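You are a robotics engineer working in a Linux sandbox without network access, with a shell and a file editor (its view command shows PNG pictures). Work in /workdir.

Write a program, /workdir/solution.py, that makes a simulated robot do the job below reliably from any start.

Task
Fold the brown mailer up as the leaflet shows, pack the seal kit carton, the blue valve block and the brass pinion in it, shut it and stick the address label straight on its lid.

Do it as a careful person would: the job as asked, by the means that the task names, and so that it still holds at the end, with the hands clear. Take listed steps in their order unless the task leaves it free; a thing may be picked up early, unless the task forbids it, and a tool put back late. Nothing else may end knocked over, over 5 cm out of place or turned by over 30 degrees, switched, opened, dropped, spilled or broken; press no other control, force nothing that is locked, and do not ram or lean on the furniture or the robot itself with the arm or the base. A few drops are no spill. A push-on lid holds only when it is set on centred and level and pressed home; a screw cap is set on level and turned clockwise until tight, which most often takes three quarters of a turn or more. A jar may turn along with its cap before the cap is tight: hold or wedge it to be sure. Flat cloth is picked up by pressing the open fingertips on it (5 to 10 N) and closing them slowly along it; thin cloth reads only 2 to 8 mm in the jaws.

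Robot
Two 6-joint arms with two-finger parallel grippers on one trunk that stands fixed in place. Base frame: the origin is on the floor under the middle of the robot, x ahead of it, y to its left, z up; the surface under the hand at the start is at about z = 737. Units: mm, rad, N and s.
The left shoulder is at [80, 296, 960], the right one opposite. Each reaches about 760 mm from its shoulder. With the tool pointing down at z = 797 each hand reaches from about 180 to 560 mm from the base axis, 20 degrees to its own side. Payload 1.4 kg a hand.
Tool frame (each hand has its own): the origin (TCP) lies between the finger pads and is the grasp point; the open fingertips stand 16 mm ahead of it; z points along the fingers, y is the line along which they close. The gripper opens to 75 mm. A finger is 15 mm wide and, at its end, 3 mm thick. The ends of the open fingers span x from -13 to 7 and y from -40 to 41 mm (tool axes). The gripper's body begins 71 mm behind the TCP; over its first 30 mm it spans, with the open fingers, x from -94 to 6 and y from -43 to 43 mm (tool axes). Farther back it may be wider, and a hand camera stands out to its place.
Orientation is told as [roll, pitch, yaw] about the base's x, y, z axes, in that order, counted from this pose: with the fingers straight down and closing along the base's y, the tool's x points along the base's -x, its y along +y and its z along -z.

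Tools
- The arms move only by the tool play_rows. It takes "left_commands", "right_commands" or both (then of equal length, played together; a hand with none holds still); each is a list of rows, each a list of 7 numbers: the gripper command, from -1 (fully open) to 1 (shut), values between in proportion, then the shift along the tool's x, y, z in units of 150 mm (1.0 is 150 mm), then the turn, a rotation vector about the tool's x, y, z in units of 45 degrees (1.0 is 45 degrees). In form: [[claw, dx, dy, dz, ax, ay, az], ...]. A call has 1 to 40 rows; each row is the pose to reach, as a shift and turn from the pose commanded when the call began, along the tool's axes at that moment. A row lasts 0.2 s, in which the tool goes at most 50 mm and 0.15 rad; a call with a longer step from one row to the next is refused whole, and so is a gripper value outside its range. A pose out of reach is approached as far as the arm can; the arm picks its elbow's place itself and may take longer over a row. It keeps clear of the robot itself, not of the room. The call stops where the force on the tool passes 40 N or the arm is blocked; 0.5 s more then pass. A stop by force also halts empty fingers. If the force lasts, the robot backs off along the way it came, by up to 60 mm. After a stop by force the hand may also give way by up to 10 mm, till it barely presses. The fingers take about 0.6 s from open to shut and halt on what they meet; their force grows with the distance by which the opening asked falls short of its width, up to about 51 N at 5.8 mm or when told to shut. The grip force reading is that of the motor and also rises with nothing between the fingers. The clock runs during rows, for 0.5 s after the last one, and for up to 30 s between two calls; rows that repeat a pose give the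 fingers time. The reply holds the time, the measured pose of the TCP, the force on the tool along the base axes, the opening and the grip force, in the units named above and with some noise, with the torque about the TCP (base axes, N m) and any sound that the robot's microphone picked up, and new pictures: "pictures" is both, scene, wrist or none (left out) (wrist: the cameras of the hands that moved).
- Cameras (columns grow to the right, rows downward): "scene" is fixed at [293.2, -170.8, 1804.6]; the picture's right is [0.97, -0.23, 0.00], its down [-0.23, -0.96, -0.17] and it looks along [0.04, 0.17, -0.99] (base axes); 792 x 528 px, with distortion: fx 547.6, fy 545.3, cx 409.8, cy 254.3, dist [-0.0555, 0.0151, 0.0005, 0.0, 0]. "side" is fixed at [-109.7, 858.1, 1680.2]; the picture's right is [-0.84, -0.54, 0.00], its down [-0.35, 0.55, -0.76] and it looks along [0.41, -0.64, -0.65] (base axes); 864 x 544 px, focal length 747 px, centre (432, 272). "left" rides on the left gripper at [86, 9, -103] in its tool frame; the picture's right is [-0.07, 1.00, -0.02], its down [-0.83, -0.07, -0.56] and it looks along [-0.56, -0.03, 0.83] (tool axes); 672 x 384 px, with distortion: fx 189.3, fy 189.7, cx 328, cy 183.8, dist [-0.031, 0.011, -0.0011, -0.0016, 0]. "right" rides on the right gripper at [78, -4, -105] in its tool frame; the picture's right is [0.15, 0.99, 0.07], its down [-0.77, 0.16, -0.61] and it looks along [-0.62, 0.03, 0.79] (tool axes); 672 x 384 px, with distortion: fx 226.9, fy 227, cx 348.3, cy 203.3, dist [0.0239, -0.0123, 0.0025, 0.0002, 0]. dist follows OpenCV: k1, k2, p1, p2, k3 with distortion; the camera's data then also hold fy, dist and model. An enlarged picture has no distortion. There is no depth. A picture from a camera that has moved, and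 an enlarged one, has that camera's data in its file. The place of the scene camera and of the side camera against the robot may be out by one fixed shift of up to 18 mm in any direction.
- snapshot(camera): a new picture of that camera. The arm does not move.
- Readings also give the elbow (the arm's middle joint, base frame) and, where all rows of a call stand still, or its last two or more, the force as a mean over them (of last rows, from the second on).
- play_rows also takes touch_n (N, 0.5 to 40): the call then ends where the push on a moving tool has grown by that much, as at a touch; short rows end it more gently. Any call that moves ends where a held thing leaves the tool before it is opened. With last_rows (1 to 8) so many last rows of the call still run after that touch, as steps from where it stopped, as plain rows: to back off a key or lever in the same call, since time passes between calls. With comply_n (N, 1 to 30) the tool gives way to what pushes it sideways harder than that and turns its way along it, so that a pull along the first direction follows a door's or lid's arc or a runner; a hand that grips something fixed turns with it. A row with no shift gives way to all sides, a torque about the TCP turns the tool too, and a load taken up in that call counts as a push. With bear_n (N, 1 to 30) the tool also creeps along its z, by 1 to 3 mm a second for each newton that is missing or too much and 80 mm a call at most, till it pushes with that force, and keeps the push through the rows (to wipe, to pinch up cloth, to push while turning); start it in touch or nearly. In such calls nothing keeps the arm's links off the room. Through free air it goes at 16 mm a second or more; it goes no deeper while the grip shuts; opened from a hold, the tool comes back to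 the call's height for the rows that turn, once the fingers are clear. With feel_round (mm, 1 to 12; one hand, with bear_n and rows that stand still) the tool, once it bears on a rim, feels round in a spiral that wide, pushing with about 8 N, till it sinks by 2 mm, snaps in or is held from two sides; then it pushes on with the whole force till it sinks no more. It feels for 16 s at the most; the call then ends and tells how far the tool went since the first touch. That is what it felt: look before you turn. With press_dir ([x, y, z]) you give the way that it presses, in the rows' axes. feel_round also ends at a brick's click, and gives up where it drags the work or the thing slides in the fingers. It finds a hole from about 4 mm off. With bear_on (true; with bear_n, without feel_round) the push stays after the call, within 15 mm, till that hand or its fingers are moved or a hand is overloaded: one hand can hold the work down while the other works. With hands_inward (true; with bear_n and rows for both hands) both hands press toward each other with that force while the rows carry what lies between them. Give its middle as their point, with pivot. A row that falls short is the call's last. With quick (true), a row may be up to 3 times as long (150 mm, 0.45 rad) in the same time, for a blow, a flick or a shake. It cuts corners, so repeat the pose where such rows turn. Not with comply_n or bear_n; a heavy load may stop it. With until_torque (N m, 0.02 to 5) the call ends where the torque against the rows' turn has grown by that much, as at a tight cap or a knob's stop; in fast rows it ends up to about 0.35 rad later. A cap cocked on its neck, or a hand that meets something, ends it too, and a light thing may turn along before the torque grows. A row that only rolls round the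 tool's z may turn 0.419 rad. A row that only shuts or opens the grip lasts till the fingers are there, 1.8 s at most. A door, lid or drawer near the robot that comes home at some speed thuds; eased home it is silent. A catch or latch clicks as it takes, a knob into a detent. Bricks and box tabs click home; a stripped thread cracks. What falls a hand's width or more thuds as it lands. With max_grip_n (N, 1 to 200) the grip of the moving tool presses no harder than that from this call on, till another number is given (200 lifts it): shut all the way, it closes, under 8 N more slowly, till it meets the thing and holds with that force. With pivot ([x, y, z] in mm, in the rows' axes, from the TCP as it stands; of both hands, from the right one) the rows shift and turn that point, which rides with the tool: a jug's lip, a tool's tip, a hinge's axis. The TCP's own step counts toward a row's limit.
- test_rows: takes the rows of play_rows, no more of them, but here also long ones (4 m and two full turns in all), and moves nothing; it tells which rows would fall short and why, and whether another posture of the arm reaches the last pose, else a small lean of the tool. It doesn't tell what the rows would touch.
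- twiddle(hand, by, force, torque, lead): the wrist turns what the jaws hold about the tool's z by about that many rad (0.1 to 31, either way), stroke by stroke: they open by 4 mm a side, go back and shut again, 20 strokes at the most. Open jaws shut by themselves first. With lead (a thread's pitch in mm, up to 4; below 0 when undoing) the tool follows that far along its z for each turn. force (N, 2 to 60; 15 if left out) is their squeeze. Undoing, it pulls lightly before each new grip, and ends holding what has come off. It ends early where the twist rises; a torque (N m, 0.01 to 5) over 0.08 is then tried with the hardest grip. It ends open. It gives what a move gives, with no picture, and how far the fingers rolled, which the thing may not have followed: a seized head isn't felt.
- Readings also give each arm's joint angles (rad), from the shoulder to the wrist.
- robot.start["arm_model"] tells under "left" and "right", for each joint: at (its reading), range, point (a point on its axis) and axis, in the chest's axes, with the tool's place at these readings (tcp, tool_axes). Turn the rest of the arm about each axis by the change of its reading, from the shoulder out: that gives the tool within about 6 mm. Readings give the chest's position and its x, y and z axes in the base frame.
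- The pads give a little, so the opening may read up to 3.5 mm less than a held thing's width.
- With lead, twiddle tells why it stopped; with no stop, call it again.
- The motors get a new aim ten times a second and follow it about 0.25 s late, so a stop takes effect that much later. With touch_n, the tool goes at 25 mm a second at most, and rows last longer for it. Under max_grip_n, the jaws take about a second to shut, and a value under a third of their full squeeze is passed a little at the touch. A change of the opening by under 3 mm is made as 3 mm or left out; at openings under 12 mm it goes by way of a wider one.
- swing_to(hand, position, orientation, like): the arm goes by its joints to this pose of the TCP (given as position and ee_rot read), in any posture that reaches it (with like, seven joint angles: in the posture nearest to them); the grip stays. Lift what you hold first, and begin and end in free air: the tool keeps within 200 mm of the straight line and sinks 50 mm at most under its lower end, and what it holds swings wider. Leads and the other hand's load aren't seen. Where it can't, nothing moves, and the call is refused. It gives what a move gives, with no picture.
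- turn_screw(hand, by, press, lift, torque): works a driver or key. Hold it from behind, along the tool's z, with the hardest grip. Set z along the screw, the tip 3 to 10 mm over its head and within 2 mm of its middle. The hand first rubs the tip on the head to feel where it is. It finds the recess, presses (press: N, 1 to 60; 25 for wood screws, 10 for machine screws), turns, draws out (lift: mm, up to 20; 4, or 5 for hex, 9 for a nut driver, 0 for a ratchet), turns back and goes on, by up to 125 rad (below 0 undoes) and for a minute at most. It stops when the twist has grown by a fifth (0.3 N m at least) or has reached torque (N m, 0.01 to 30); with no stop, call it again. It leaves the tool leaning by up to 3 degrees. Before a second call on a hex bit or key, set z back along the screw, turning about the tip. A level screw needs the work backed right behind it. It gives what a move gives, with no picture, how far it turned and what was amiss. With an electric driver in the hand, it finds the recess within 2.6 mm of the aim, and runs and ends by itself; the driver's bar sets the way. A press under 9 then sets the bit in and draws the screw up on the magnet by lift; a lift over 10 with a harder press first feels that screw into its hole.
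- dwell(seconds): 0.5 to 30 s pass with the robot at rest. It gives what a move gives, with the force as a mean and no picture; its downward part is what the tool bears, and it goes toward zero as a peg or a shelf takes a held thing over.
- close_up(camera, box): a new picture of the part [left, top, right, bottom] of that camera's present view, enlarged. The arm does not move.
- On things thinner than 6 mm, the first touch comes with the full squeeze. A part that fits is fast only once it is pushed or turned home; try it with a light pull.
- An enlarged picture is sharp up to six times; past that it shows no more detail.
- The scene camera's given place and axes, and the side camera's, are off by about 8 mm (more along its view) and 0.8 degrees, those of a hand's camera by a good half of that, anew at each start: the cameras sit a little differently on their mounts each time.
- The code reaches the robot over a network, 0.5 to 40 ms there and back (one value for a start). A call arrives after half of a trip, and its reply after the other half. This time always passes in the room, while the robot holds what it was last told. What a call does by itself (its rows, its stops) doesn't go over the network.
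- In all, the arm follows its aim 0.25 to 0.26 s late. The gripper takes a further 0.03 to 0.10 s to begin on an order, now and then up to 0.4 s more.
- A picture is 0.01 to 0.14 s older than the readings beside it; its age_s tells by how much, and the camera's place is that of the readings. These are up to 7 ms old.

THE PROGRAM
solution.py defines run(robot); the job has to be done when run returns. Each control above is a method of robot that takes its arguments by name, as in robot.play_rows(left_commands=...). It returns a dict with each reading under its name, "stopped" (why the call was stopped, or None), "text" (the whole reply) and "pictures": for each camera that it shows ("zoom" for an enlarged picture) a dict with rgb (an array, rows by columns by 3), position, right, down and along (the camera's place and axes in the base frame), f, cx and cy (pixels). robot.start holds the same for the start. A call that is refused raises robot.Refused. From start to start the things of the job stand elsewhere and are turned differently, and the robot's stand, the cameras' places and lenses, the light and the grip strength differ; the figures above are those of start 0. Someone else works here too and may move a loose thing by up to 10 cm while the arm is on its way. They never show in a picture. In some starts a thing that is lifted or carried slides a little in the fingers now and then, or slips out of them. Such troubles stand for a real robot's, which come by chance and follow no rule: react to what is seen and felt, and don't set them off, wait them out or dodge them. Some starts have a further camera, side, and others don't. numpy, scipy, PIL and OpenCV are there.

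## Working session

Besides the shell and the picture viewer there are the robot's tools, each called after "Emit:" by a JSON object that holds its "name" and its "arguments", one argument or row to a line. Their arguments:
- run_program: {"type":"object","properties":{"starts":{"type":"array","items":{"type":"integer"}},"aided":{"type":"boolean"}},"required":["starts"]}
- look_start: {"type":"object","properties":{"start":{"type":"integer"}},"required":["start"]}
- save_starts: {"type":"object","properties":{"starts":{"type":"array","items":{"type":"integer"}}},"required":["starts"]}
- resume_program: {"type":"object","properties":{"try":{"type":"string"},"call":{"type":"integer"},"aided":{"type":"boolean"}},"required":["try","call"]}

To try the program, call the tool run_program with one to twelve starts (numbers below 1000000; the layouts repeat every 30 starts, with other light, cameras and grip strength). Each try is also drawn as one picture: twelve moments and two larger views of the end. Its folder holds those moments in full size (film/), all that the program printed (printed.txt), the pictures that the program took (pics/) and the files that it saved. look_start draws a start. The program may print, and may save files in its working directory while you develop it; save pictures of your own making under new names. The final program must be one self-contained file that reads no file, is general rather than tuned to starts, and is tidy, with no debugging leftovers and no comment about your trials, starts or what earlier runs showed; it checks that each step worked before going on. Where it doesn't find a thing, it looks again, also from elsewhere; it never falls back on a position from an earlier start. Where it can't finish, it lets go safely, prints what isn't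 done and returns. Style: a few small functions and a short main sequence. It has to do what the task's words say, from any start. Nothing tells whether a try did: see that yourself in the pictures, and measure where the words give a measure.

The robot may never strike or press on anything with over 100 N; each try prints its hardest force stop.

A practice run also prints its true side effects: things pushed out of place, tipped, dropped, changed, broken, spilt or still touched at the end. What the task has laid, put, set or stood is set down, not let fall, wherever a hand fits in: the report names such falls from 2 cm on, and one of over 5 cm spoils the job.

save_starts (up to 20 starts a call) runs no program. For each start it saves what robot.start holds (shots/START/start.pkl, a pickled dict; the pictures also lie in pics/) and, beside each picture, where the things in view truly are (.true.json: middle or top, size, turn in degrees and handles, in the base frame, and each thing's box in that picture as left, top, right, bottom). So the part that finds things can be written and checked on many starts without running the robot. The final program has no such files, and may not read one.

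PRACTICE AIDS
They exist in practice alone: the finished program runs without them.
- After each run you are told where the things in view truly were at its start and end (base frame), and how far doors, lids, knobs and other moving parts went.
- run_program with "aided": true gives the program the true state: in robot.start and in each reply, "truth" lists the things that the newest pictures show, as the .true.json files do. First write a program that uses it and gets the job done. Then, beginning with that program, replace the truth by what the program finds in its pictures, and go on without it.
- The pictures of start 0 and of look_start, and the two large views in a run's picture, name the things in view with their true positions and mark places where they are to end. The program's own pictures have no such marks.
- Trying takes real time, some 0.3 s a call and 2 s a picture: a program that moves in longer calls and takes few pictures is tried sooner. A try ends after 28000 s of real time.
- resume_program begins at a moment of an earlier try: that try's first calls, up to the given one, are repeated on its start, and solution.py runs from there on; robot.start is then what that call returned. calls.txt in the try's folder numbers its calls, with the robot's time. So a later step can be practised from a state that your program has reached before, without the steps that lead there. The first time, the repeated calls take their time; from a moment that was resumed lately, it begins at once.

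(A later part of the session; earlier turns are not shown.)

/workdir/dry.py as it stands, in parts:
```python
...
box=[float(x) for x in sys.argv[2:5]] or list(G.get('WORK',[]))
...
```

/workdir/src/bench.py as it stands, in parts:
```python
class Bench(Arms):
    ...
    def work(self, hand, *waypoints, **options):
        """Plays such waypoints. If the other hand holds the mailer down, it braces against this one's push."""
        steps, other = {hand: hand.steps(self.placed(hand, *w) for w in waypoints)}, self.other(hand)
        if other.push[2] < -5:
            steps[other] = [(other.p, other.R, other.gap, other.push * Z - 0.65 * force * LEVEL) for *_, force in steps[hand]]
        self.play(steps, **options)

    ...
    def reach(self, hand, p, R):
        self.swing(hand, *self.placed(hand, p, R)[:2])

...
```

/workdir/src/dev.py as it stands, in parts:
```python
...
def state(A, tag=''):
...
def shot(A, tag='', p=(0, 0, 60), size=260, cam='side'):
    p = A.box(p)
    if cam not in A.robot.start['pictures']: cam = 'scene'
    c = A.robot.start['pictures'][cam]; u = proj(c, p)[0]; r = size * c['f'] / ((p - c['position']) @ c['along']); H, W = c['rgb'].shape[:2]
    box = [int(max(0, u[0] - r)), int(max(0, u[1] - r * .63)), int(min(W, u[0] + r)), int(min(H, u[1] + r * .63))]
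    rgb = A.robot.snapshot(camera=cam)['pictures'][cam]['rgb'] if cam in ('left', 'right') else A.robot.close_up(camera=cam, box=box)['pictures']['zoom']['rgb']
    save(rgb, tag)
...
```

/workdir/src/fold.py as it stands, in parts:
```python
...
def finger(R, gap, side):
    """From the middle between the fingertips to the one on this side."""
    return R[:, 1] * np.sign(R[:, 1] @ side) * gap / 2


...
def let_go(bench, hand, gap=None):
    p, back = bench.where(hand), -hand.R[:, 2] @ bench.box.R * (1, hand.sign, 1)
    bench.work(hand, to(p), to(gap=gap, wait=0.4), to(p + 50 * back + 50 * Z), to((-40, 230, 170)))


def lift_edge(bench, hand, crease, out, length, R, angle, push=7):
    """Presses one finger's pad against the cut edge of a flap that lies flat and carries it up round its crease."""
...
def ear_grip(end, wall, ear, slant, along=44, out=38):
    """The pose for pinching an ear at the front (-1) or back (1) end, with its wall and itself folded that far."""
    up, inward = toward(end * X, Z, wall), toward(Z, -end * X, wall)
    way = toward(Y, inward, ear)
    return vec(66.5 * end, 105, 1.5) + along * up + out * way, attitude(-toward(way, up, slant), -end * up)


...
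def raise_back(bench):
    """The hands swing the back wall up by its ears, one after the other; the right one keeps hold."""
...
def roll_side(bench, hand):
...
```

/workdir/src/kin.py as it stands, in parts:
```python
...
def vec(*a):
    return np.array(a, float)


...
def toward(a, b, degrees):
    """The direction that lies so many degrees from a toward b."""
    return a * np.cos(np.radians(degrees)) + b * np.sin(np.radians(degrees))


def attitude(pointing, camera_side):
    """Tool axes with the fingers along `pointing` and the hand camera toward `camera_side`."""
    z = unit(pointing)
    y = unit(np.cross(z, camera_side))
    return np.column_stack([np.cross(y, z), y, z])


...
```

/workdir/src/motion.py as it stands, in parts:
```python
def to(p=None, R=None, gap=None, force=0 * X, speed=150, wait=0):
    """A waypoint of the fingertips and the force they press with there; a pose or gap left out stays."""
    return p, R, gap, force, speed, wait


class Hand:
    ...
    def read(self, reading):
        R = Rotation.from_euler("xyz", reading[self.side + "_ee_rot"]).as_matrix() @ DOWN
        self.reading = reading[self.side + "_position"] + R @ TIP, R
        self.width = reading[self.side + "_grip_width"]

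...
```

```bash
cd /workdir && cat src/fold.py src/dev.py exp/b.py; cat mk last scan
```

```text
# ---------------------------------------------------------------- folding

def finger(R, gap, side):
    """From the middle between the fingertips to the one on this side."""
    return R[:, 1] * np.sign(R[:, 1] @ side) * gap / 2


def hold_down(bench, hand, x, y, R=attitude((0, -0.6, -1), Y), gap=60):
    p = vec(x, y, 3)
    if hand.push.any():
        bench.work(hand, to(bench.where(hand)), to(bench.where(hand) + 20 * Z))
    else:
        bench.reach(hand, p + 130 * Z, R)
    bench.work(hand, to(p + 20 * Z, R, gap), to(p - 2 * Z, speed=60), to(p, force=-18 * Z))
    state(bench, 'hold')  #DEV


def let_go(bench, hand, gap=None):
    p, back = bench.where(hand), -hand.R[:, 2] @ bench.box.R * (1, hand.sign, 1)
    bench.work(hand, to(p), to(gap=gap, wait=0.4), to(p + 50 * back + 50 * Z), to((-40, 230, 170)))


def lift_edge(bench, hand, crease, out, length, R, angle, push=7):
    """Presses one finger's pad against the cut edge of a flap that lies flat and carries it up round its crease."""
    pivot = crease - finger(R, 50, out)
    beside = pivot + (length + 8) * out
    bench.reach(hand, beside + 110 * Z, R)
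    bench.work(hand, to(beside + 25 * Z, R, 50), to(beside - 3 * Z, speed=60), to(force=-4 * Z))
    bench.work(hand, to(pivot + length * out - 3 * Z, force=-push * out - 3 * Z, speed=30))
    state(bench, 'edge')  #DEV
    bench.work(hand, *(to(pivot + length * toward(out, Z, a), force=-push * toward(out, Z, a - 20), speed=80)
                       for a in np.arange(angle, 5, -12)[::-1]))
    state(bench, 'lift')  #DEV


def ear_grip(end, wall, ear, slant, along=44, out=38):
    """The pose for pinching an ear at the front (-1) or back (1) end, with its wall and itself folded that far."""
    up, inward = toward(end * X, Z, wall), toward(Z, -end * X, wall)
    way = toward(Y, inward, ear)
    return vec(66.5 * end, 105, 1.5) + along * up + out * way, attitude(-toward(way, up, slant), -end * up)


def raise_front(bench):
    hand = bench.left
    hold_down(bench, bench.right, -25, 70)
    lift_edge(bench, hand, vec(-95, 105, 0), Y, 61.6, attitude((0.05, -0.2, -1), -X), 42)
    bench.work(hand, to(bench.where(hand)), to((-100, 165, 50)))
    state(bench, 'rel')  #DEV
    R = ear_grip(-1, 0, 38, 4)[1]
    bench.work(hand, to((-110, 185, 38), R, 24), to((-110, 152, 15), speed=60), to(*ear_grip(-1, 0, 36, 4), speed=40), to(gap=0, wait=0.6))
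    state(bench, 'pinch')  #DEV
    bench.work(hand, *(to(*ear_grip(-1, a, 43, 4)) for a in (10, 20, 30)), to(wait=1))
    state(bench, 'up'); shot(bench, 'up')  #DEV
    bench.work(hand, to(*ear_grip(-1, 16, 38, 4)), to(gap=24, wait=0.4), to(*ear_grip(-1, 16, 38, 4, out=85)))
    R = attitude((0, -0.3, -1), -X)
    bench.work(hand, to((-110, 155, 60), R, 0), to((-112, 156, 3), speed=80), to(force=-4 * Z, wait=2))
    state(bench, 'flat')  #DEV
    bench.work(hand, to((-110, 156, 90)))


def bend_front(bench):
    hand, crease, R = bench.left, vec(-66.5, 55, 0), attitude((0.1, -0.25, -1), Y)
    hold_down(bench, bench.right, 25, -20, attitude((0, -0.8, -1), -X), 0)
    lift_edge(bench, hand, crease, -X, 69, R, 60)
    R, pivot = attitude((0.12, -0.6, -1), Y), crease - finger(R, 20, -X) + 8 * Y
    for a, f in (80, 4), (95, 6), (110, 6.5), (125, 6), (140, 5), (152, 4):
        bench.work(hand, to(pivot + 53 * toward(-X, Z, a) + 3 * Z, R, 20, force=f * toward(Z, X, a), speed=70))
        state(bench, a)  #DEV
    bench.work(hand, to(wait=3))
    state(bench, 'over'); shot(bench, 'over')  #DEV
    bench.work(hand, *(to(pivot + 58 * toward(-X, Z, a)) for a in (130, 105, 80)), to(pivot + (-10, 0, 130)))
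    let_go(bench, bench.right)
    bench.box.fold["front"][:] = 81


def fold_front_ear(bench, hand):
    """One finger swings the ear in and squeezes it toward the wall, which the other finger backs."""
    R, hinge, other = attitude((0.1, -0.45, -1), Y), (-66.5, 105, 1.5) + 45 * toward(-X, Z, 83), bench.other(hand)
    bench.reach(other, hinge + (0, -10, 80), R)
    bench.work(other, to(gap=40), to(hinge - 45 * Y, speed=80), to(gap=0, wait=0.6), to(force=-15 * Z))
    state(bench, 'hold')  #DEV

    def straddle(angle, behind):
        inner = 38 * toward(Y, X, angle) - 3 * toward(X, -Y, angle)
        return to(hinge + (inner[0] - behind) / 2 * X + inner[1] * Y, R, max(inner[0] + behind, 0), speed=60)

    bench.reach(hand, hinge + (-14, 40, 80), R)
    bench.work(hand, to(gap=0), to(hinge + (-14, 40, 0)))
    for a, b in (20, 14), (50, 14), (75, 14), (95, 14), (120, 10), (145, 4), (160, 2):
        bench.work(hand, straddle(a, b))
        state(bench, a)  #DEV
    bench.work(hand, to(wait=2), straddle(130, 8), straddle(100, 12), straddle(75, 12), to(hinge + (12, 15, 80)))
    let_go(bench, other, 30)


def fold_back_ear(bench, hand):
    crease, R = vec(90, 105, 0), attitude((0.08, -0.2, -1), -X)
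    hold_down(bench, bench.other(hand), 30, 55)
    lift_edge(bench, hand, crease, Y, 61.6, R, 60)
    for a in (85, 110, 130, 148, 160):
        bench.work(hand, to(crease - finger(R, 16, Y) + 46 * toward(Y, Z, a) + 3 * Z, gap=16, force=1.5 * toward(Z, -Y, a), speed=70))
        state(bench, a)  #DEV
    bench.work(hand, to(wait=2), *(to(crease - finger(R, 16, Y) + 48 * toward(Y, Z, a)) for a in (135, 110, 80)), to(crease + 130 * Z))
    let_go(bench, bench.other(hand))


def raise_back(bench):
    """The hands swing the back wall up by its ears, one after the other; the right one keeps hold."""
    for hand, first, last in (bench.left, 0, 45), (bench.right, 45, 87):
        p, R = ear_grip(1, first, 88, first, 44 - first / 6, 35)
        bench.reach(hand, p + 110 * Z, R)
        bench.work(hand, to(gap=36), to(p, speed=80), to(gap=0, wait=0.6), to(force=-6 * Z))
        state(bench, 'pinch')  #DEV
        if first:
            let_go(bench, bench.left, 30)
        bench.work(hand, *(to(*ear_grip(1, wall, 88, first, 44 - first / 6, 35), force=-6 * Z) for wall in np.linspace(first, last, 5)))
        state(bench, last)  #DEV
    shot(bench, 'held')  #DEV


def roll_side(bench, hand):
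    R, foot, ridge = attitude((0.05, -0.2, -1), -X), vec(-35, 108.3, 0), vec(-35, 104, 74)
    lift_edge(bench, hand, foot, Y, 150, R, 40, 4)
    pivot = foot - finger(R, 50, Y)
    bench.work(hand, *(to(pivot + 138 * toward(Y, Z, a)) for a in (55, 70, 85)))
    state(bench, 'up'); shot(bench, 'up')  #DEV
    bench.work(hand, *(to(pivot + r * toward(Y, Z, a)) for r, a in ((140, 65), (160, 45), (190, 50))), to(foot + 185 * toward(Y, Z, 38), gap=0))
    state(bench, 'rel')  #DEV
    bench.work(hand, to(foot + 150 * toward(Y, Z, 30)), *(to(foot + 128 * toward(Y, Z, a)) for a in (45, 60, 75, 88)))
    state(bench, 'up2')  #DEV
    for a, gap in (110, 30), (135, 60), (160, 72), (185, 72), (205, 62), (225, 46), (245, 28), (260, 14):
        bench.work(hand, to(ridge + 52 * toward(Y, Z, a) - finger(R, gap, -Y), R, gap, 2.5 * toward(Z, -Y, a) * (1, a < 190, 1), speed=60))
        state(bench, a)  #DEV
    shot(bench, 'in')  #DEV
    bench.work(hand, to(ridge + (0, 1, -52), attitude((0.05, 0, -1), -X), 0, wait=1))
    state(bench, 'squeeze')  #DEV
    bench.work(hand, to(gap=30), to(ridge + 70 * Z))
    shot(bench, 'done')  #DEV


import time, json, pickle, base64
np.set_printoptions(precision=1, suppress=True, linewidth=200)
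RETRUE = True; TRUTH = {}; LAST = {}; CAMS = {}; NPIC = [0]; CALLS = [0]; REPLY = [None]; SOUNDS = []
def log(*a):
    with open('log.txt', 'a') as f: print(*a, file=f)
def short(n): return ''.join(w[0] for w in n.replace('brown mailer ', '').split()).upper()
class Spy:
    def __init__(s, robot):
        s.robot, s.start, s.Refused = robot, robot.start, robot.Refused; s.see(robot.start)
    def see(s, r):
        TRUTH.update({t['name']: t for t in r.get('truth', [])})
        if 't' in r: REPLY[0] = r
        SOUNDS.extend(l for l in r.get('text', '').split('\n') if 'sound' in l.lower() or 'click' in l or 'thud' in l)
        return r
    def __getattr__(s, n):
        def call(**k):
            r = getattr(s.robot, n)(**k); CALLS[0] += 1
            return s.see(r)
        return call
def true_box():
    m = TRUTH['brown mailer']
    return Mailer(m['centre'][0], m['centre'][1], m['centre'][2] - 1.5, m['yaw'] + 90)
def state(A, tag=''):
    m = TRUTH.get('brown mailer', {})
    loc = A.box.local if A.box else (lambda p: p)
    f = lambda v: ','.join(f'{x:.0f}' for x in v)
    items = {h.side[0]: f"({f(loc(h.at))} e {f(loc(h.p)-loc(h.at))} w{h.width:.0f} F{','.join(f'{x:.1f}' for x in (h.force@A.box.R if A.box else h.force))} N{np.linalg.norm(REPLY[0][h.side+'_ft_force']):.0f})" for h in A.hands}
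    for h in A.hands:
        if np.abs(h.at - LAST.get(h.side, 0)).max() < 1.5 and np.abs(h.p - LAST.get(h.side + 'p', 0)).max() < .1: del items[h.side[0]]
        else: LAST[h.side] = h.at; LAST[h.side + 'p'] = h.p
    if m:
        now = np.r_[m['centre'], m['yaw'] + 90, m['tilt']]
        if np.abs(now - LAST.get('m', 0)).max() > 1.5: items['box'] = f(now); LAST['m'] = now
    items.update({short(n): round(t['now']) for n, t in sorted(TRUTH.items()) if 'now' in t and abs(t['now'] - LAST.get(short(n), 0)) > 1.5})
    log(f"[{tag}] {REPLY[0].get('t'):.0f}", ' '.join(f'{k}={v}' for k, v in items.items()), *SOUNDS); SOUNDS.clear()
    LAST.update(items)
def proj(c, P):
    d = np.atleast_2d(P) - c['position']; z = d @ c['along']
    return np.c_[c['cx'] + c['f'] * (d @ c['right']) / z, c['cy'] + c['f'] * (d @ c['down']) / z]
def shot(A, tag='', p=(0, 0, 60), size=260, cam='side'):
    p = A.box(p)
    if cam not in A.robot.start['pictures']: cam = 'scene'
    c = A.robot.start['pictures'][cam]; u = proj(c, p)[0]; r = size * c['f'] / ((p - c['position']) @ c['along']); H, W = c['rgb'].shape[:2]
    box = [int(max(0, u[0] - r)), int(max(0, u[1] - r * .63)), int(min(W, u[0] + r)), int(min(H, u[1] + r * .63))]
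    rgb = A.robot.snapshot(camera=cam)['pictures'][cam]['rgb'] if cam in ('left', 'right') else A.robot.close_up(camera=cam, box=box)['pictures']['zoom']['rgb']
    save(rgb, tag)
def save(rgb, tag=''):
    im = np.ascontiguousarray(rgb[:, :, ::-1]); NPIC[0] += 1
    cv2.putText(im, tag, (5, 50), 0, 0.9, (0, 0, 255), 2)
    cv2.imwrite(f's{NPIC[0]:02d}.jpg', im)
def overlay(view, thing, tag=''):
    im = view.data['rgb'].copy()
    for c, _ in thing.faces():
        P = np.vstack([np.linspace(a, b, 12) for a, b in zip(c, np.roll(c, -1, 0))])
        cv2.polylines(im, [(view.pixels(P) * 16).astype(np.int32)], True, (255, 0, 0), 1, cv2.LINE_AA, 4)
    save(im, tag)
def checkpoint(A, name):
    cams = {k: dict(c, rgb=c['rgb'].shape) for k, c in A.robot.start['pictures'].items()}
    pickle.dump(dict(call=CALLS[0], hands=[h.__dict__ for h in A.hands], box=A.box and A.box.__dict__, se=A.scene_error, cams=cams, truth=TRUTH), open(f'ck_{name}.pkl', 'wb'))
    log(f'== {name} call {CALLS[0]}')
def run(robot):
    import traceback
    robot = Spy(robot); A = Bench(robot); names = [n for n, _ in STAGES]; first = 0
    if RESUME:
        d = pickle.loads(base64.b64decode(RESUME[1])); first = names.index(RESUME[0]); CALLS[0] = d['call']
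        for h, s in zip(A.hands, d['hands']): h.__dict__.update(s)
        if d['box']: A.box = Mailer(); A.box.__dict__.update(d['box'])
        A.scene_error = d['se']; TRUTH.update(d['truth'])
        robot.start = dict(robot.start, pictures={k: dict(c, rgb=np.zeros(c['rgb'], np.uint8)) for k, c in d['cams'].items()})
    try:
        for name, step in STAGES[first:]:
            checkpoint(A, name)
            if name == STOP: break
            if TRUTH and name not in ('drag', 'cal') and RETRUE: retrue(A)
            step(A); state(A, name + ' done')
    except Exception as e:
        log('EXC', repr(e)[:300], [f'{f.name}:{f.lineno}' for f in traceback.extract_tb(e.__traceback__)][1:]); state(A, 'exc')
        log(*[l for l in REPLY[0]['text'].split('\n') if 'reach' in l]); shot(A, 'exc')
def wrench(A, h, about):
    q = joints(h.sign, *h.reading); P, W = chain(h.sign, q)
    w = np.linalg.solve(np.c_[np.cross(W, h.reading[0] - P), W], (joints(h.sign, *h.aim) - q) * STIFFNESS)
    return w[:3] @ A.box.R, (w[3:] + np.cross(h.at - A.box(about), w[:3])) @ A.box.R
def retrue(A):
    T = true_box()
    if 'off' not in A.box.__dict__: A.box.off = A.box.pose - T.pose
    A.box.pose = T.pose + A.box.off

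WORK=(366,0,-8)
def fix(A):
    if A.right.push.any(): let_go(A,A.right)
    fold_front_ear(A,A.left)
STAGES=[('front',raise_front),('bend',bend_front),('earsL',fix),('earsR',lambda A:fold_front_ear(A,A.right)),('bearR',lambda A:fold_back_ear(A,A.right)),('bearL',lambda A:fold_back_ear(A,A.left)),('back',raise_back),('rollL',lambda A:roll_side(A,A.left)),('end',lambda A:0)]
#!/usr/bin/env python3
# mk exp.py [stop=STAGE] [from=RUN:STAGE]
import sys,os,base64,pickle
os.chdir('/workdir'); o=dict(a.split('=') for a in sys.argv[1:] if '=' in a); fs=[a for a in sys.argv[1:] if '=' not in a]
s=''.join(open(f).read() for f in [f'src/{n}.py' for n in 'kin motion model vision bench find fold pack shut label dev'.split() if os.path.exists(f'src/{n}.py')]+fs)
res=None
if 'from' in o:
    run,st=o['from'].split(':'); b=open(f'runs/{run}/ck_{st}.pkl','rb').read(); res=(o.get('as',st),base64.b64encode(b).decode()); print('resume',run,'call',pickle.loads(b)['call'])
s+=f'\nRESUME={res!r}\nSTOP={o.get("stop")!r}\n'
open('solution.py','w').write(s); compile(s,'solution.py','exec'); os.system('date')
#!/bin/bash
# last [n runs] [cols] [width]
cd /workdir; rm -f pics/m.png; date; ds=$(ls -d runs/* | sort -V | tail -${1:-1}); for d in $ds; do echo "== $d"; cut -c1-300 $d/log.txt; done; f=$(find $ds -name 's[0-9]*.jpg' | sort -V); [ -n "$f" ] && ./mont.py ${2:-3} ${3:-520} $f; true
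#!/bin/bash
# scan 'old text' cand1 cand2 ... : dry runs with substitutions
old=$1; shift; for c in "$@"; do (echo "## $c: $(OLD="$old" NEW="$c" python3 /workdir/dry.py 0 $POSE | grep -v '^dry' | tr '\n' ' ')") & done; wait
```

```bash
cd /workdir && cat dry.py geo.py exp/a.py; cat mont.py; python3 dry.py 0 375 0 -7
```

```text
"""Kinematic dry run of solution.py against a saved start (no physics): dry.py START [x y heading]"""
import sys,pickle,json,glob,os,runpy,traceback,numpy as np
exec(open('/workdir/geo.py').read())
SG={'left':1,'right':-1}
class Mock:
    class Refused(Exception): pass
    def __init__(s,n,box=None):
        s.start=pickle.load(open(f'/workdir/shots/{n}/start.pkl','rb'))
        s.start['truth']=json.load(open(f'/workdir/shots/{n}/pics/000_scene.true.json'))['things']
        if box: s.start['truth'][0]['centre'][:2]=box[:2]; s.start['truth'][0]['yaw']=box[2]-90
        s.pose={h:(np.array(s.start[h+'_position']),Rotation.from_euler('xyz',s.start[h+'_ee_rot']).as_matrix()@DOWN) for h in SG}
        s.t=0; s.n=0; s.said={}; s.gap={h:75 for h in SG}; s.z=s.start['truth'][0]['centre'][2]
    def say(s,h,kind,v):
        key=(h,kind,' '.join(f'{f.name}:{f.lineno}' for f in traceback.extract_stack() if 'solution' in f.filename and f.name not in('go','move','work','call','run','swing','reach','play','<lambda>','<listcomp>','<dictcomp>')))
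        s.said[key]=min(v,s.said.get(key,99))
    def check(s,h):
        tip=lambda h:(SG[h],s.pose[h][0]+s.pose[h][1]@TIP,s.pose[h][1])
        l=leeway(*tip(h))
        if l<2:
            q=joints(*tip(h)); s.say(h,'far' if q[2]<26 else f'J{np.minimum(q-JOINT_RANGE[:,0],JOINT_RANGE[:,1]-q).argmin()+1}',l)
        a=arm(*tip(h),s.gap[h]); o='left' if h=='right' else 'right'
        if bodydist(a)<25: s.say(h,'BODY',bodydist(a))
        if np.linalg.norm(s.pose[h][0]-s.pose[o][0])<380:
            d=armdist(a,arm(*tip(o),s.gap[o]))
            if d<20: s.say('','ARMS',d)
    def reply(s):
        r=dict(s.start); r['t']=round(s.t,1); s.n+=1
        for h in SG:
            r[h+'_position']=s.pose[h][0].tolist(); r[h+'_ee_rot']=Rotation.from_matrix(s.pose[h][1]@DOWN).as_euler('xyz').tolist(); r[h+'_grip_width']=s.gap[h]
        r['pictures']=dict(r['pictures'],zoom=r['pictures']['side']); return r
    def swing_to(s,hand,position,orientation,**k):
        s.pose[hand]=(np.array(position),Rotation.from_euler('xyz',orientation).as_matrix()@DOWN); s.check(hand); s.t+=1.2; return s.reply()
    def play_rows(s,**k):
        p0=dict(s.pose); hs=[h for h in SG if h+'_commands' in k]
        for i in range(len(k[hs[0]+'_commands'])):
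            for h in hs:
                r=np.array(k[h+'_commands'][i]); p,R=p0[h]; new=(p+R@r[1:4]*150,R@spin(r[4:]*45))
                if np.linalg.norm(new[0]-s.pose[h][0])>50: s.say(h,'step',0)
                if Rotation.from_matrix(new[1].T@s.pose[h][1]).magnitude()>.15: s.say(h,'turnstep',0)
                s.pose[h]=new; s.gap[h]=(1-r[0])*37.5
            for h in hs: s.check(h)
            s.t+=.2
        s.t+=.5; return s.reply()
    def __getattr__(s,n): return lambda **k: s.reply()
import tempfile; os.chdir(tempfile.mkdtemp())
G={}; exec(compile(open('/workdir/solution.py').read().replace(os.environ.get('OLD','@@'),os.environ.get('NEW','')),'solution.py','exec'),G)
box=[float(x) for x in sys.argv[2:5]] or list(G.get('WORK',[]))
m=Mock(int(sys.argv[1]),box)
G.update(RESUME=None,RETRUE=False,retrue=lambda A:0,align=lambda *a,**k:9999,match_fingertips=lambda v:0,DRY=True,WORK=box)
if G['STAGES'][0][0]!='drag': G['STAGES'].insert(0,('drag',lambda A:setattr(A,'box',G['true_box']())))
if os.path.exists('/workdir/drypatch.py'): exec(open('/workdir/drypatch.py').read(),G)
_row=G['Hand'].row
def row(h,p,R,gap,force):
    low=arm(h.sign,p,R,gap,45)[:,2].min()-m.z
    if low<19: m.say(h.side,'LOW',low)
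    a=arm(h.sign,p,R,gap,45); h.dry=p,R
    for n,(c,nn) in zip(G['PANELS'],BENCH[0].box.faces() if BENCH[0].box else []):
        if c[:,2].max()>m.z+12:
            near=a[((a>c.min(0)-12)&(a<c.max(0)+12)).all(1)]
            if len(near) and facedist(near,c,nn)<8: m.say(h.side,n,facedist(near,c,nn))
    return _row(h,p,R,gap,force)
BENCH=[]; _init=G['Bench'].__init__
def init(s,r): _init(s,r); BENCH.append(s)
G['Bench'].__init__=init
G['Hand'].at=property(lambda h:h.p)
G['Hand'].row=row
G['run'](m)
out={}
for k,v in m.said.items(): out.setdefault(k[:2],[]).append(f"{k[2].replace(' ','>')}={round(v)}")
for k,v in out.items(): print('!!',*k,*v[:8])
print('dry: t',round(m.t),'calls',m.n); os.system('grep EXC log.txt')
exec(open('/workdir/src/kin.py').read())
from scipy.spatial import cKDTree
def boxpts(lo,hi,s=6):
    g=[np.linspace(a,b,max(2,int((b-a)/s)+2)) for a,b in zip(lo,hi)]
    P=np.stack(np.meshgrid(*g,indexing='ij'),-1).reshape(-1,3)
    return P[(np.isclose(P,lo)|np.isclose(P,hi)).any(1)]
def cyl(a,b,r,s=8):
    w=unit(b-a); u=unit(np.cross(w,[.3,.5,.8])); v=np.cross(w,u); n=int(2*np.pi*r/s)
    ring=np.array([np.cos(t)*u+np.sin(t)*v for t in np.arange(n)*2*np.pi/n])
    return np.vstack([a+(b-a)*t+r*ring for t in np.linspace(0,1,int(np.linalg.norm(b-a)/s)+2)]+[e+r*k*ring[::2] for e in (a,b) for k in (.3,.65)])
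def fingers(gap,d0=0):
    P=[]
    for d in np.r_[0:30:3,30:83:4]:
        if d<d0: continue
        x0=np.interp(d,[0,50,60,68,82],[-7,-54,-70,-96,-96]); t=np.interp(d,[0,28,72,82],[2,7,26,26])
        for x in np.linspace(x0,6,int((6-x0)/5)+2):
            for y in ((0,t/2,t) if x in(x0,6) else (0,t)): P+=[[x,s*(gap/2+y),16-d] for s in(1,-1)]
    return np.array(P)
BODY=np.vstack([boxpts([-96,-44,-91],[6,44,-66]),boxpts([-96,-16,-112],[-74,16,-90]),cyl(vec(-44,0,-90),vec(-44,0,-196),30),
   cyl(vec(-14,0,-127),vec(80,0,-122),6,6),vec(94,0,-120)+boxpts([-12]*3,[12]*3)@spin(38*Y).T])
_f={}
def hand(p,R,gap,d0=0):
    g=round(gap),d0
    if g not in _f: _f[g]=np.vstack([fingers(*g),BODY])-TIP
    return p+_f[g]@R.T
def arm(s,p,R,gap=0,d0=0):
    q=joints(s,p,R)
    P,A=chain(s,q); j5=P[4]; j4=P[3]; f=unit(P[3]-P[2]); up=np.cross(f,A[1])
    return np.vstack([hand(p,R,gap,d0),cyl(j5+A[4]*25,j5+A[4]*94,34),cyl(j5+A[4]*58,j4+A[4]*40,26),cyl(j4-A[1]*36,j4+A[1]*36,32),cyl(j4,P[2]+up*55+f*40,33,12),cyl(P[2]-A[1]*48,P[2]+A[1]*48,38,12),cyl(P[1],P[2],36,14)])
def armdist(a,b): return cKDTree(a).query(b,distance_upper_bound=60)[0].min()
def boxdist(a,lo,hi): return np.linalg.norm(np.maximum(0,np.maximum(np.array(lo)-a,a-np.array(hi))),axis=1).min()
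def bodydist(a): return boxdist(a,[-100,-390,760],[143,390,853])
def facedist(a,corners,normal):
    e=np.roll(corners,-1,0)-corners; inw=unit(np.cross(normal,e)); inw*=np.sign(((corners.mean(0)-corners)*inw).sum(1))[:,None]
    out=np.maximum(0,-(a@inw.T-(corners*inw).sum(1)).min(1))
    return np.hypot(out,(a-corners[0])@normal).min()

def drag(A):
    G=Mailer(WORK[0],WORK[1],0,WORK[2]); A.box=B=true_box(); G.pose[2]=B.pose[2]
    for h in A.hands: A.swing(h,B(0,140*h.sign,120),attitude(-Z,vec(-1,h.sign,0)))
    A.move({h:[to(B(0,140*h.sign,20),gap=0),to(B(0,140*h.sign,0),speed=60),to(force=-4*Z)] for h in A.hands})
    goal={h:G(B.local(h.at)) for h in A.hands}
    for k in range(3):
        A.move({h:[to(h.p+(goal[h]-h.at)*[1,1,0],force=-4*Z,speed=60)] for h in A.hands})
    A.move({h:[to(h.at),to(h.at+100*Z)] for h in A.hands}); park(A,A.right); A.box=true_box()
WORK=(360,0,-8)
STAGES=[('drag',drag),('cal',calibrate),('front',raise_front),('back',raise_back),('lean',lean_lid),('end',lambda A:0)]
#!/usr/bin/env python3
import sys,cv2,numpy as np
def mont(files,out,cols,w=660,h=440):
    ims=[]
    for f in files:
        im=cv2.imread(f) if isinstance(f,str) else f
        s=min(w/im.shape[1],h/im.shape[0]); im=cv2.resize(im,None,fx=s,fy=s,interpolation=cv2.INTER_AREA if s<1 else cv2.INTER_CUBIC)
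        c=np.zeros((h,w,3),np.uint8); c[:im.shape[0],:im.shape[1]]=im[:h,:w]
        if isinstance(f,str): cv2.putText(c,'/'.join(f.split('/')[-3::2]),(3,14),0,0.45,(0,255,255),1)
        ims.append(c)
    while len(ims)%cols: ims.append(np.zeros((h,w,3),np.uint8))
    cv2.imwrite(out,np.vstack([np.hstack(ims[i:i+cols]) for i in range(0,len(ims),cols)]))
if __name__=='__main__':
    cols=int(sys.argv[1]); w=int(sys.argv[2]); mont(sys.argv[3:],'pics/m.png',cols,w,int(w*0.65))
!! left far raise_back:579=-9 raise_back:580=-9
!! left front raise_back:584=3 raise_back:580=3 raise_back:583>let_go:488=3
!! left left front ear raise_back:584=4 raise_back:580=4 raise_back:583>let_go:488=4
dry: t 175 calls 109
```

View /workdir/start0/pics/000_side.png

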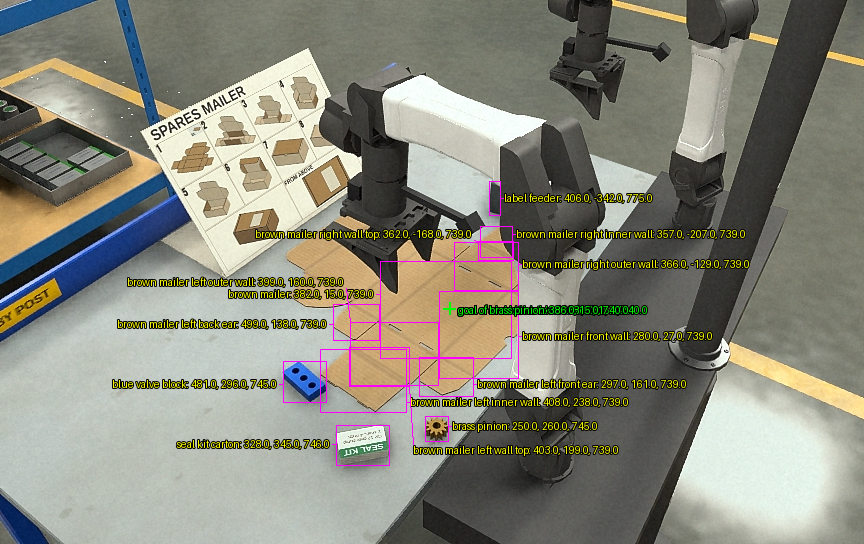

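```bash
cd /workdir && ./last; ls runs | tail -5; ls runs/037_start0 runs/037_start0/film; ls pics | head -50
```

```text
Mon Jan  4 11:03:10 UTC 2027
== runs/037_start0
== bearR call 96
[hold] 136 l=(31,59,4 e -1,-4,-1 w59 F-1.1,-0.7,-18.9 N19) r=(-67,-120,125 e 1,0,1 w47 F0.0,0.1,0.4 N2) box=375,1,739,-8,0 FW=83 LFE=90 RFE=90
[edge] 140 l=(29,55,4 e 1,-0,-1 w59 F-1.0,-4.8,-18.6 N19) r=(89,-137,4 e 1,-5,-2 w50 F0.1,5.8,-3.4 N7)
[lift] 142 r=(90,-118,48 e 0,6,10 w50 F-0.7,5.2,-0.8 N7) RBE=46
[85] 143 l=(30,58,4 e -0,-3,-1 w59 F-1.1,-1.6,-18.8 N20) r=(90,-119,55 e 0,18,-5 w16 F0.2,5.8,-3.8 N8) RBE=64
[110] 144 r=(90,-76,60 e 0,-5,-13 w16 F0.4,2.0,-4.7 N6) RBE=107
[130] 144 r=(89,-62,40 e 1,-6,-1 w16 F0.4,-0.0,-0.7 N5) RBE=131
[148] 145 r=(90,-57,30 e 0,-1,-1 w16 F0.3,0.4,-1.6 N9) RBE=143
[160] 146 r=(90,-53,25 e 0,-1,-4 w16 F0.4,0.8,-3.1 N6) RBE=151
[bearR done] 154 l=(-39,231,169 e -1,-1,1 w60 F0.1,0.1,0.5 N2) r=(88,-106,123 e 2,1,7 w16 F-0.3,-0.8,2.8 N1) LFE=88 RBE=84
== bearL call 109
[hold] 158 r=(29,-58,1 e 1,3,2 w60 F0.0,0.7,-17.8 N19)
[edge] 162 l=(91,134,7 e -1,8,-5 w51 F0.1,-6.1,-4.4 N8) r=(29,-55,2 e 1,-0,1 w60 F0.1,5.0,-17.7 N19)
[lift] 163 l=(90,117,48 e 0,-6,10 w51 F-0.5,-5.8,-1.7 N9) LBE=44
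[85] 164 l=(90,112,61 e -0,-11,-10 w16 F0.2,-4.3,-3.7 N6) r=(30,-58,2 e 0,3,1 w60 F-0.0,1.7,-17.9 N18) LBE=70
[110] 165 l=(90,75,63 e 0,7,-15 w16 F0.2,-1.8,-4.7 N6) LBE=106
[130] 166 l=(87,59,45 e 3,8,-5 w16 F-0.0,0.1,-1.8 N9) LBE=129
[148] 167 l=(87,56,32 e 3,2,-3 w16 F-0.1,-0.2,-2.1 N5) LBE=142
[160] 168 l=(88,53,26 e 2,1,-5 w16 F0.3,-0.5,-3.2 N6) LBE=152
[bearL done] 175 l=(87,103,127 e 3,2,3 w16 F-0.1,0.5,1.3 N2) r=(-37,-229,171 e -3,-1,-1 w60 F-0.1,0.5,-0.4 N2) LBE=84
== back call 122
EXC Refused('it found no way there; nothing moved') ['raise_back:579', 'reach:439', 'swing:179', 'call:625', 'call:68', '_answer:54']
[exc] 175 

033_start0
034_start0
035_start0
036_start0
037_start0
runs/037_start0:
calls.txt
ck_back.pkl
ck_bearL.pkl
ck_bearR.pkl
film
film.png
log.txt
pics
printed.txt
s01.jpg
solution.py

runs/037_start0/film:
00_79s.png
01_85s.png
02_91s.png
03_105s.png
04_114s.png
05_121s.png
06_129s.png
07_136s.png
08_144s.png
09_163s.png
10_175s.png
11_175s.png
m.png
m0.png
m1.png
m2.png
rect.png
```

View /workdir/runs/037_start0/s01.jpg

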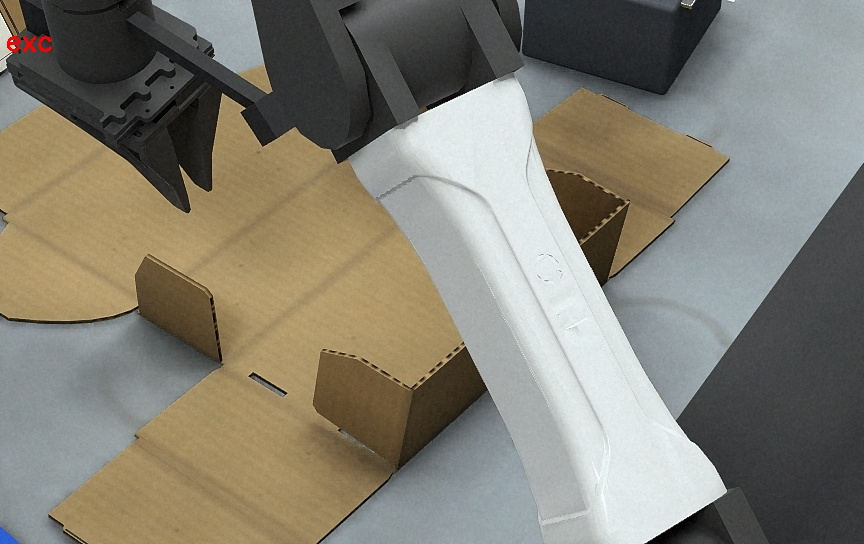

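```bash
cd /workdir && python3 - <<'E'
s=open('src/fold.py').read()
a=s.index('def raise_back'); b=s.index('def roll_side')
s=s[:a]+'''def raise_back(bench):
    """The hands swing the back wall up by its ears, one after the other; the right one keeps hold."""
    for hand, first, last, slant in (bench.left, 0, 36, -5), (bench.right, 36, 87, 42):
        p, R = ear_grip(1, first, 88, slant, 38, 38)
        bench.reach(hand, p + 80 * Z, attitude((0.2, 0, -1), -X))
        bench.work(hand, to(p + 45 * Z, R, 36), to(p, speed=80), to(gap=0, wait=0.6), to(force=-6 * Z))
        state(bench, 'pinch')  #DEV
        if first:
            let_go(bench, bench.left, 30)
        bench.work(hand, *(to(*ear_grip(1, wall, 88, slant, 38, 38), force=-6 * Z) for wall in np.linspace(first, last, 5)))
        state(bench, last)  #DEV
    shot(bench, 'held')  #DEV


'''+s[b:]
open('src/fold.py','w').write(s)
E
./mk exp/b.py from=037_start0:back; python3 dry.py 0 375 0 -7
```

```text
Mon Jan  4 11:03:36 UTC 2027
resume 037_start0 call 122
dry: t 174 calls 109
```

Emit:
{"name": "resume_program", "arguments": {
  "try": "037_start0",
  "call": 122,
  "aided": true
}}

```text
start 0: the program ran to its end; ended at 213 s after 24 calls; force stops 1, the hardest at 40 N; side effects: sp box right back ear is still touched; sp box left back ear is still touched; sp box left front ear is still touched; sp box flap is still touched; sp box left dust is still touched; picture: runs/038_start0/film.png
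truly, at the start (base frame, mm): brown mailer middle [382.0, 15.0, 739.0], turned -96.0 degrees; seal kit carton middle [328.0, 345.0, 746.0], turned 45.0 degrees; brown mailer inside top [386.0, 15.0, 740.0], turned -96.0 degrees; blue valve block middle [481.0, 296.0, 745.0], turned -13.0 degrees; brass pinion middle [250.0, 260.0, 745.0], turned 61.0 degrees; address label middle [371.0, -345.0, 812.0], turned -84.0 degrees; label feeder middle [406.0, -342.0, 775.0], turned -84.0 degrees; brown mailer left front ear middle [297.0, 161.0, 739.0], turned to -0.0 degrees (shut 90.0, open 0.0); brown mailer left inner wall middle [408.0, 238.0, 739.0], turned to 0.0 degrees (shut 90.0, open 0.0); brown mailer left wall top middle [403.0, 199.0, 739.0], turned to 0.0 degrees (shut 90.0, open 0.0); brown mailer left outer wall middle [399.0, 160.0, 739.0], turned to 0.0 degrees (shut 90.0, open 0.0); brown mailer right inner wall middle [357.0, -207.0, 739.0], turned to 0.0 degrees (shut 90.0, open 0.0); brown mailer right wall top middle [362.0, -168.0, 739.0], turned to 0.0 degrees (shut 90.0, open 0.0); brown mailer front wall middle [280.0, 27.0, 739.0], turned to 0.0 degrees (shut 90.0, open 0.0); brown mailer left back ear middle [499.0, 138.0, 739.0], turned to 0.0 degrees (shut 90.0, open 0.0); brown mailer right outer wall middle [366.0, -129.0, 739.0], turned to -0.0 degrees (shut 90.0, open 0.0)
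truly, at the end (base frame, mm): brown mailer middle [377.0, -3.0, 739.0], turned -97.0 degrees; seal kit carton middle [328.0, 345.0, 746.0], turned 45.0 degrees; blue valve block middle [481.0, 296.0, 745.0], turned -13.0 degrees; brass pinion middle [250.0, 260.0, 745.0], turned 61.0 degrees; address label middle [371.0, -345.0, 812.0], turned -84.0 degrees; brown mailer right back ear middle [402.0, -112.0, 775.0], turned to 88.6 degrees (shut 90.0, open 0.0); brown mailer left front ear middle [349.0, 108.0, 777.0], turned to 86.2 degrees (shut 90.0, open 0.0); brown mailer left back ear middle [426.0, 96.0, 775.0], turned to 92.9 degrees (shut 90.0, open 0.0); brown mailer right front ear middle [324.0, -102.0, 777.0], turned to 89.6 degrees (shut 90.0, open 0.0); brown mailer right outer wall middle [360.0, -147.0, 739.0], turned to 0.0 degrees (shut 90.0, open 0.0); brown mailer left outer wall middle [393.0, 137.0, 757.0], turned to 29.7 degrees (shut 90.0, open 0.0); brown mailer left wall top middle [397.0, 171.0, 777.0], turned to 0.9 degrees (shut 90.0, open 0.0); brown mailer right wall top middle [355.0, -186.0, 739.0], turned to 0.0 degrees (shut 90.0, open 0.0); brown mailer right lid wing middle [442.0, -136.0, 876.0], turned to 0.5 degrees (shut 90.0, open 0.0); brown mailer left inner wall middle [400.0, 204.0, 797.0], turned to 1.0 degrees (shut 90.0, open 0.0); brown mailer left lid wing middle [473.0, 112.0, 876.0], turned to -3.3 degrees (shut 90.0, open 0.0)
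truly, parts that move: brown mailer left front ear turns from 90 (shut) to 0 (open) degrees: -0 at the start, -0 to 90.3 on the way, 86.2 at the end; brown mailer left inner wall turns from 90 (shut) to 0 (open) degrees: 0 at the start, 0 to 12.8 on the way, 1 at the end; brown mailer left wall top turns from 90 (shut) to 0 (open) degrees: 0 at the start, 0 to 13.7 on the way, 0.9 at the end; brown mailer left outer wall turns from 90 (shut) to 0 (open) degrees: 0 at the start, 0 to 29.9 on the way, 29.7 at the end; brown mailer right inner wall turns from 90 (shut) to 0 (open) degrees: 0 at the start, 0 to 0 on the way, -0 at the end; brown mailer right wall top turns from 90 (shut) to 0 (open) degrees: 0 at the start, 0 to 0 on the way, 0 at the end; brown mailer front wall turns from 90 (shut) to 0 (open) degrees: 0 at the start, 0 to 83.2 on the way, 81.6 at the end; brown mailer left back ear turns from 90 (shut) to 0 (open) degrees: 0 at the start, 0 to 152.3 on the way, 92.9 at the end
```

```bash
cd /workdir && ./last 1 2 700
```

```text
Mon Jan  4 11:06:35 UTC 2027
== runs/038_start0
== back call 122
[pinch] 180 l=(106,106,41 e -2,0,-1 w2 F-0.6,0.0,-6.3 N11) r=(-37,-229,171 e -3,-1,-1 w60 F-0.2,0.5,-0.1 N2) box=376,2,739,-7,0 FW=82 LBE=87 LFE=88 RBE=84 RFE=90
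[36] 182 l=(77,106,54 e -2,0,1 w2 F-0.7,0.5,-5.0 N8) BW=36
[pinch] 187 r=(79,-105,53 e -4,-2,2 w2 F-0.0,0.3,-5.7 N8) RBE=88
[87] 194 l=(-38,229,173 e -2,1,-3 w30 F0.3,-0.5,-0.8 N2) r=(30,-104,41 e 0,-2,1 w2 F0.8,-0.2,-5.5 N11) box=378,2,739,-7,0 BW=86
[back done] 194 
== rollL call 130
[edge] 198 l=(-37,234,5 e 2,-0,-3 w50 F0.0,-4.2,-4.8 N7) r=(27,-104,41 e 1,-4,1 w2 F0.0,1.9,-5.3 N8)
[lift] 200 l=(-44,194,97 e 9,5,5 w50 F1.0,-2.2,1.3 N3) box=375,-1,739,-6,0 LIW=13 LOW=25 LWT=14
[up] 201 l=(-35,102,142 e -0,-6,0 w50 F0.2,-1.1,-0.7 N6) r=(27,-107,41 e 0,-0,1 w2 F0.2,-0.1,-5.7 N5) LIW=8 LWT=8
[rel] 204 l=(-36,256,115 e 1,-2,-1 w0 F-0.1,-0.4,-0.6 N2) LIW=1 LWT=1
[up2] 206 l=(-35,115,129 e -0,-2,-2 w0 F-0.3,-0.2,-0.7 N4)
[110] 207 l=(-35,92,122 e -0,9,-2 w30 F-0.0,-0.4,-0.7 N2) LBE=85
[135] 208 l=(-34,89,105 e -1,7,-0 w60 F-0.0,-0.2,-1.1 N1) LOW=30
[160] 209 l=(-30,88,89 e -5,3,-4 w71 F-0.9,-0.5,-3.8 N3)
[185] 210 l=(-5,86,78 e -30,2,-16 w71 F-2.9,-1.2,-8.1 N6) r=(27,-110,40 e 0,2,1 w2 F-0.4,-0.2,-5.4 N4) box=377,-2,739,-7,0
[205] 211 l=(8,82,73 e -43,5,-27 w62 F-3.2,-2.1,-11.7 N8) LLW=-3
[225] 212 l=(13,80,69 e -48,10,-37 w46 F-3.0,-2.7,-14.7 N12) LLW=-5
EXC Failed('stopped in row 1 (left hand): the force on the tool passed its limit at 40 N (the readings are from after the stop); the commanded pose is now the measured one') ['<lambda>:700', 'roll_side:600', 'work:433', 'play:194', 'note:173']
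[exc] 213 l=(-0,80,50 e 0,0,0 w28 F0.0,0.0,0.0 N0) r=(28,-109,41 e 0,0,0 w2 F0.0,0.0,0.0 N1) LBE=93 LFE=86
```

View /workdir/pics/m.png

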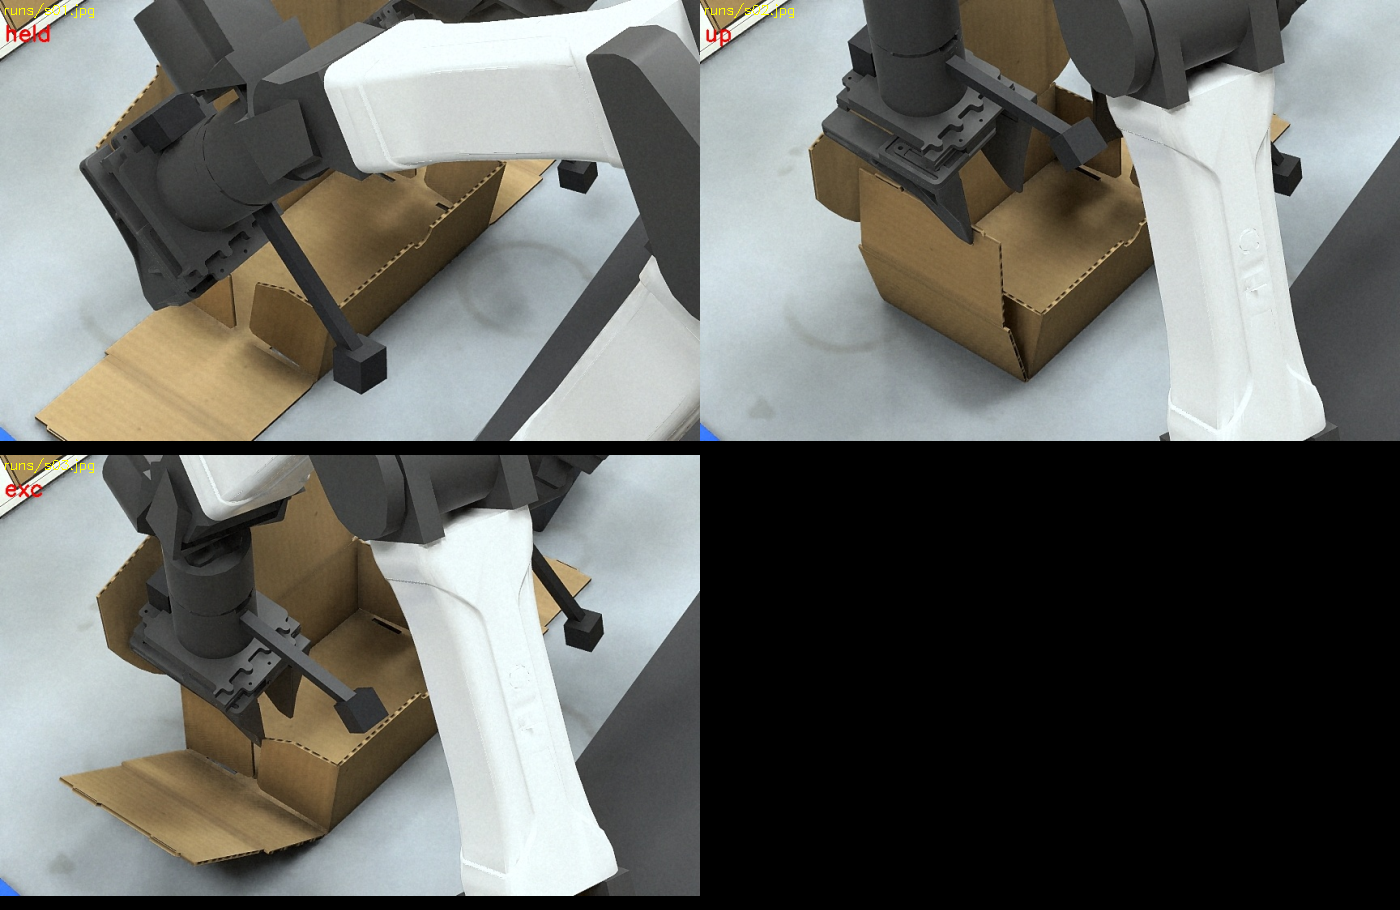

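```bash
cd /workdir && ls runs/038_start0/film; python3 - <<'E'
import cv2
im=cv2.imread('runs/038_start0/film.png'); print(im.shape)
h=im.shape[0]; cv2.imwrite('pics/m.png',im[int(h*.55):])
E
```

```text
00_129s.png
01_136s.png
02_144s.png
03_144s.png
04_154s.png
05_163s.png
06_175s.png
07_187s.png
08_198s.png
09_198s.png
10_209s.png
11_213s.png
(1000, 1280, 3)
```

View /workdir/pics/m.png

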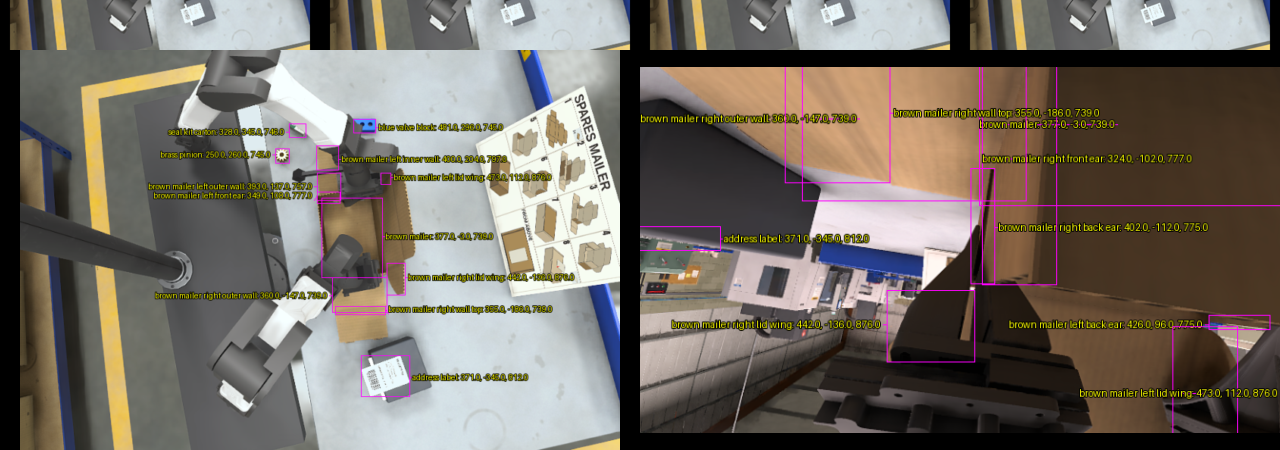

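```bash
cd /workdir && python3 - <<'E'
s=open('src/fold.py').read()
s=s.replace("""    shot(bench, 'held')  #DEV
""","""    bench.box.fold["back"][:] = 86
""")
b=s.index('def roll_side')
s=s[:b]+'''def roll_side(bench, hand):
    foot, ridge = vec(-15, 108.3, 0), vec(-15, 104, 74)
    lift_edge(bench, hand, foot, Y, 150, attitude((0.05, -0.2, -1), -X), 38, 4)
    R = attitude((0.45, -0.3, -1), (-1, 0, -0.45))
    bench.work(hand, *(to(foot + r * toward(Y, Z, a) - finger(R, 50, Y), R) for r, a in ((138, 52), (132, 70), (128, 86))))
    state(bench, 'up'); shot(bench, 'up')  #DEV

    def press(angle, gap, side):
        return to(ridge + 52 * toward(Y, Z, angle) - finger(R, gap, side), R, gap, 2.5 * toward(Z, -Y, min(angle, 160)), speed=60)

    for a, gap in (110, 50), (135, 50), (160, 50), (180, 50), (180, 0):
        bench.work(hand, press(a, gap, Y))
        state(bench, a)  #DEV
    shot(bench, 'level')  #DEV
    R = attitude((0.45, 0, -1), -X)
    for a, gap in (165, 0), (165, 72), (185, 72), (205, 62), (225, 46), (245, 28), (260, 14):
        bench.work(hand, press(a, gap, -Y))
        state(bench, a)  #DEV
        if a in (185, 225): shot(bench, str(a))  #DEV
    shot(bench, 'in')  #DEV
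    bench.work(hand, to(ridge + (0, 1, -52), R, 0, wait=1))
    state(bench, 'squeeze')  #DEV
    bench.work(hand, to(gap=30), to(ridge + 70 * Z))
    shot(bench, 'done')  #DEV
'''
open('src/fold.py','w').write(s)
E
./mk exp/b.py from=038_start0:rollL; python3 dry.py 0 378 2 -7
```

```text
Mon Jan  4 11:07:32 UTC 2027
resume 038_start0 call 130
dry: t 174 calls 113
```

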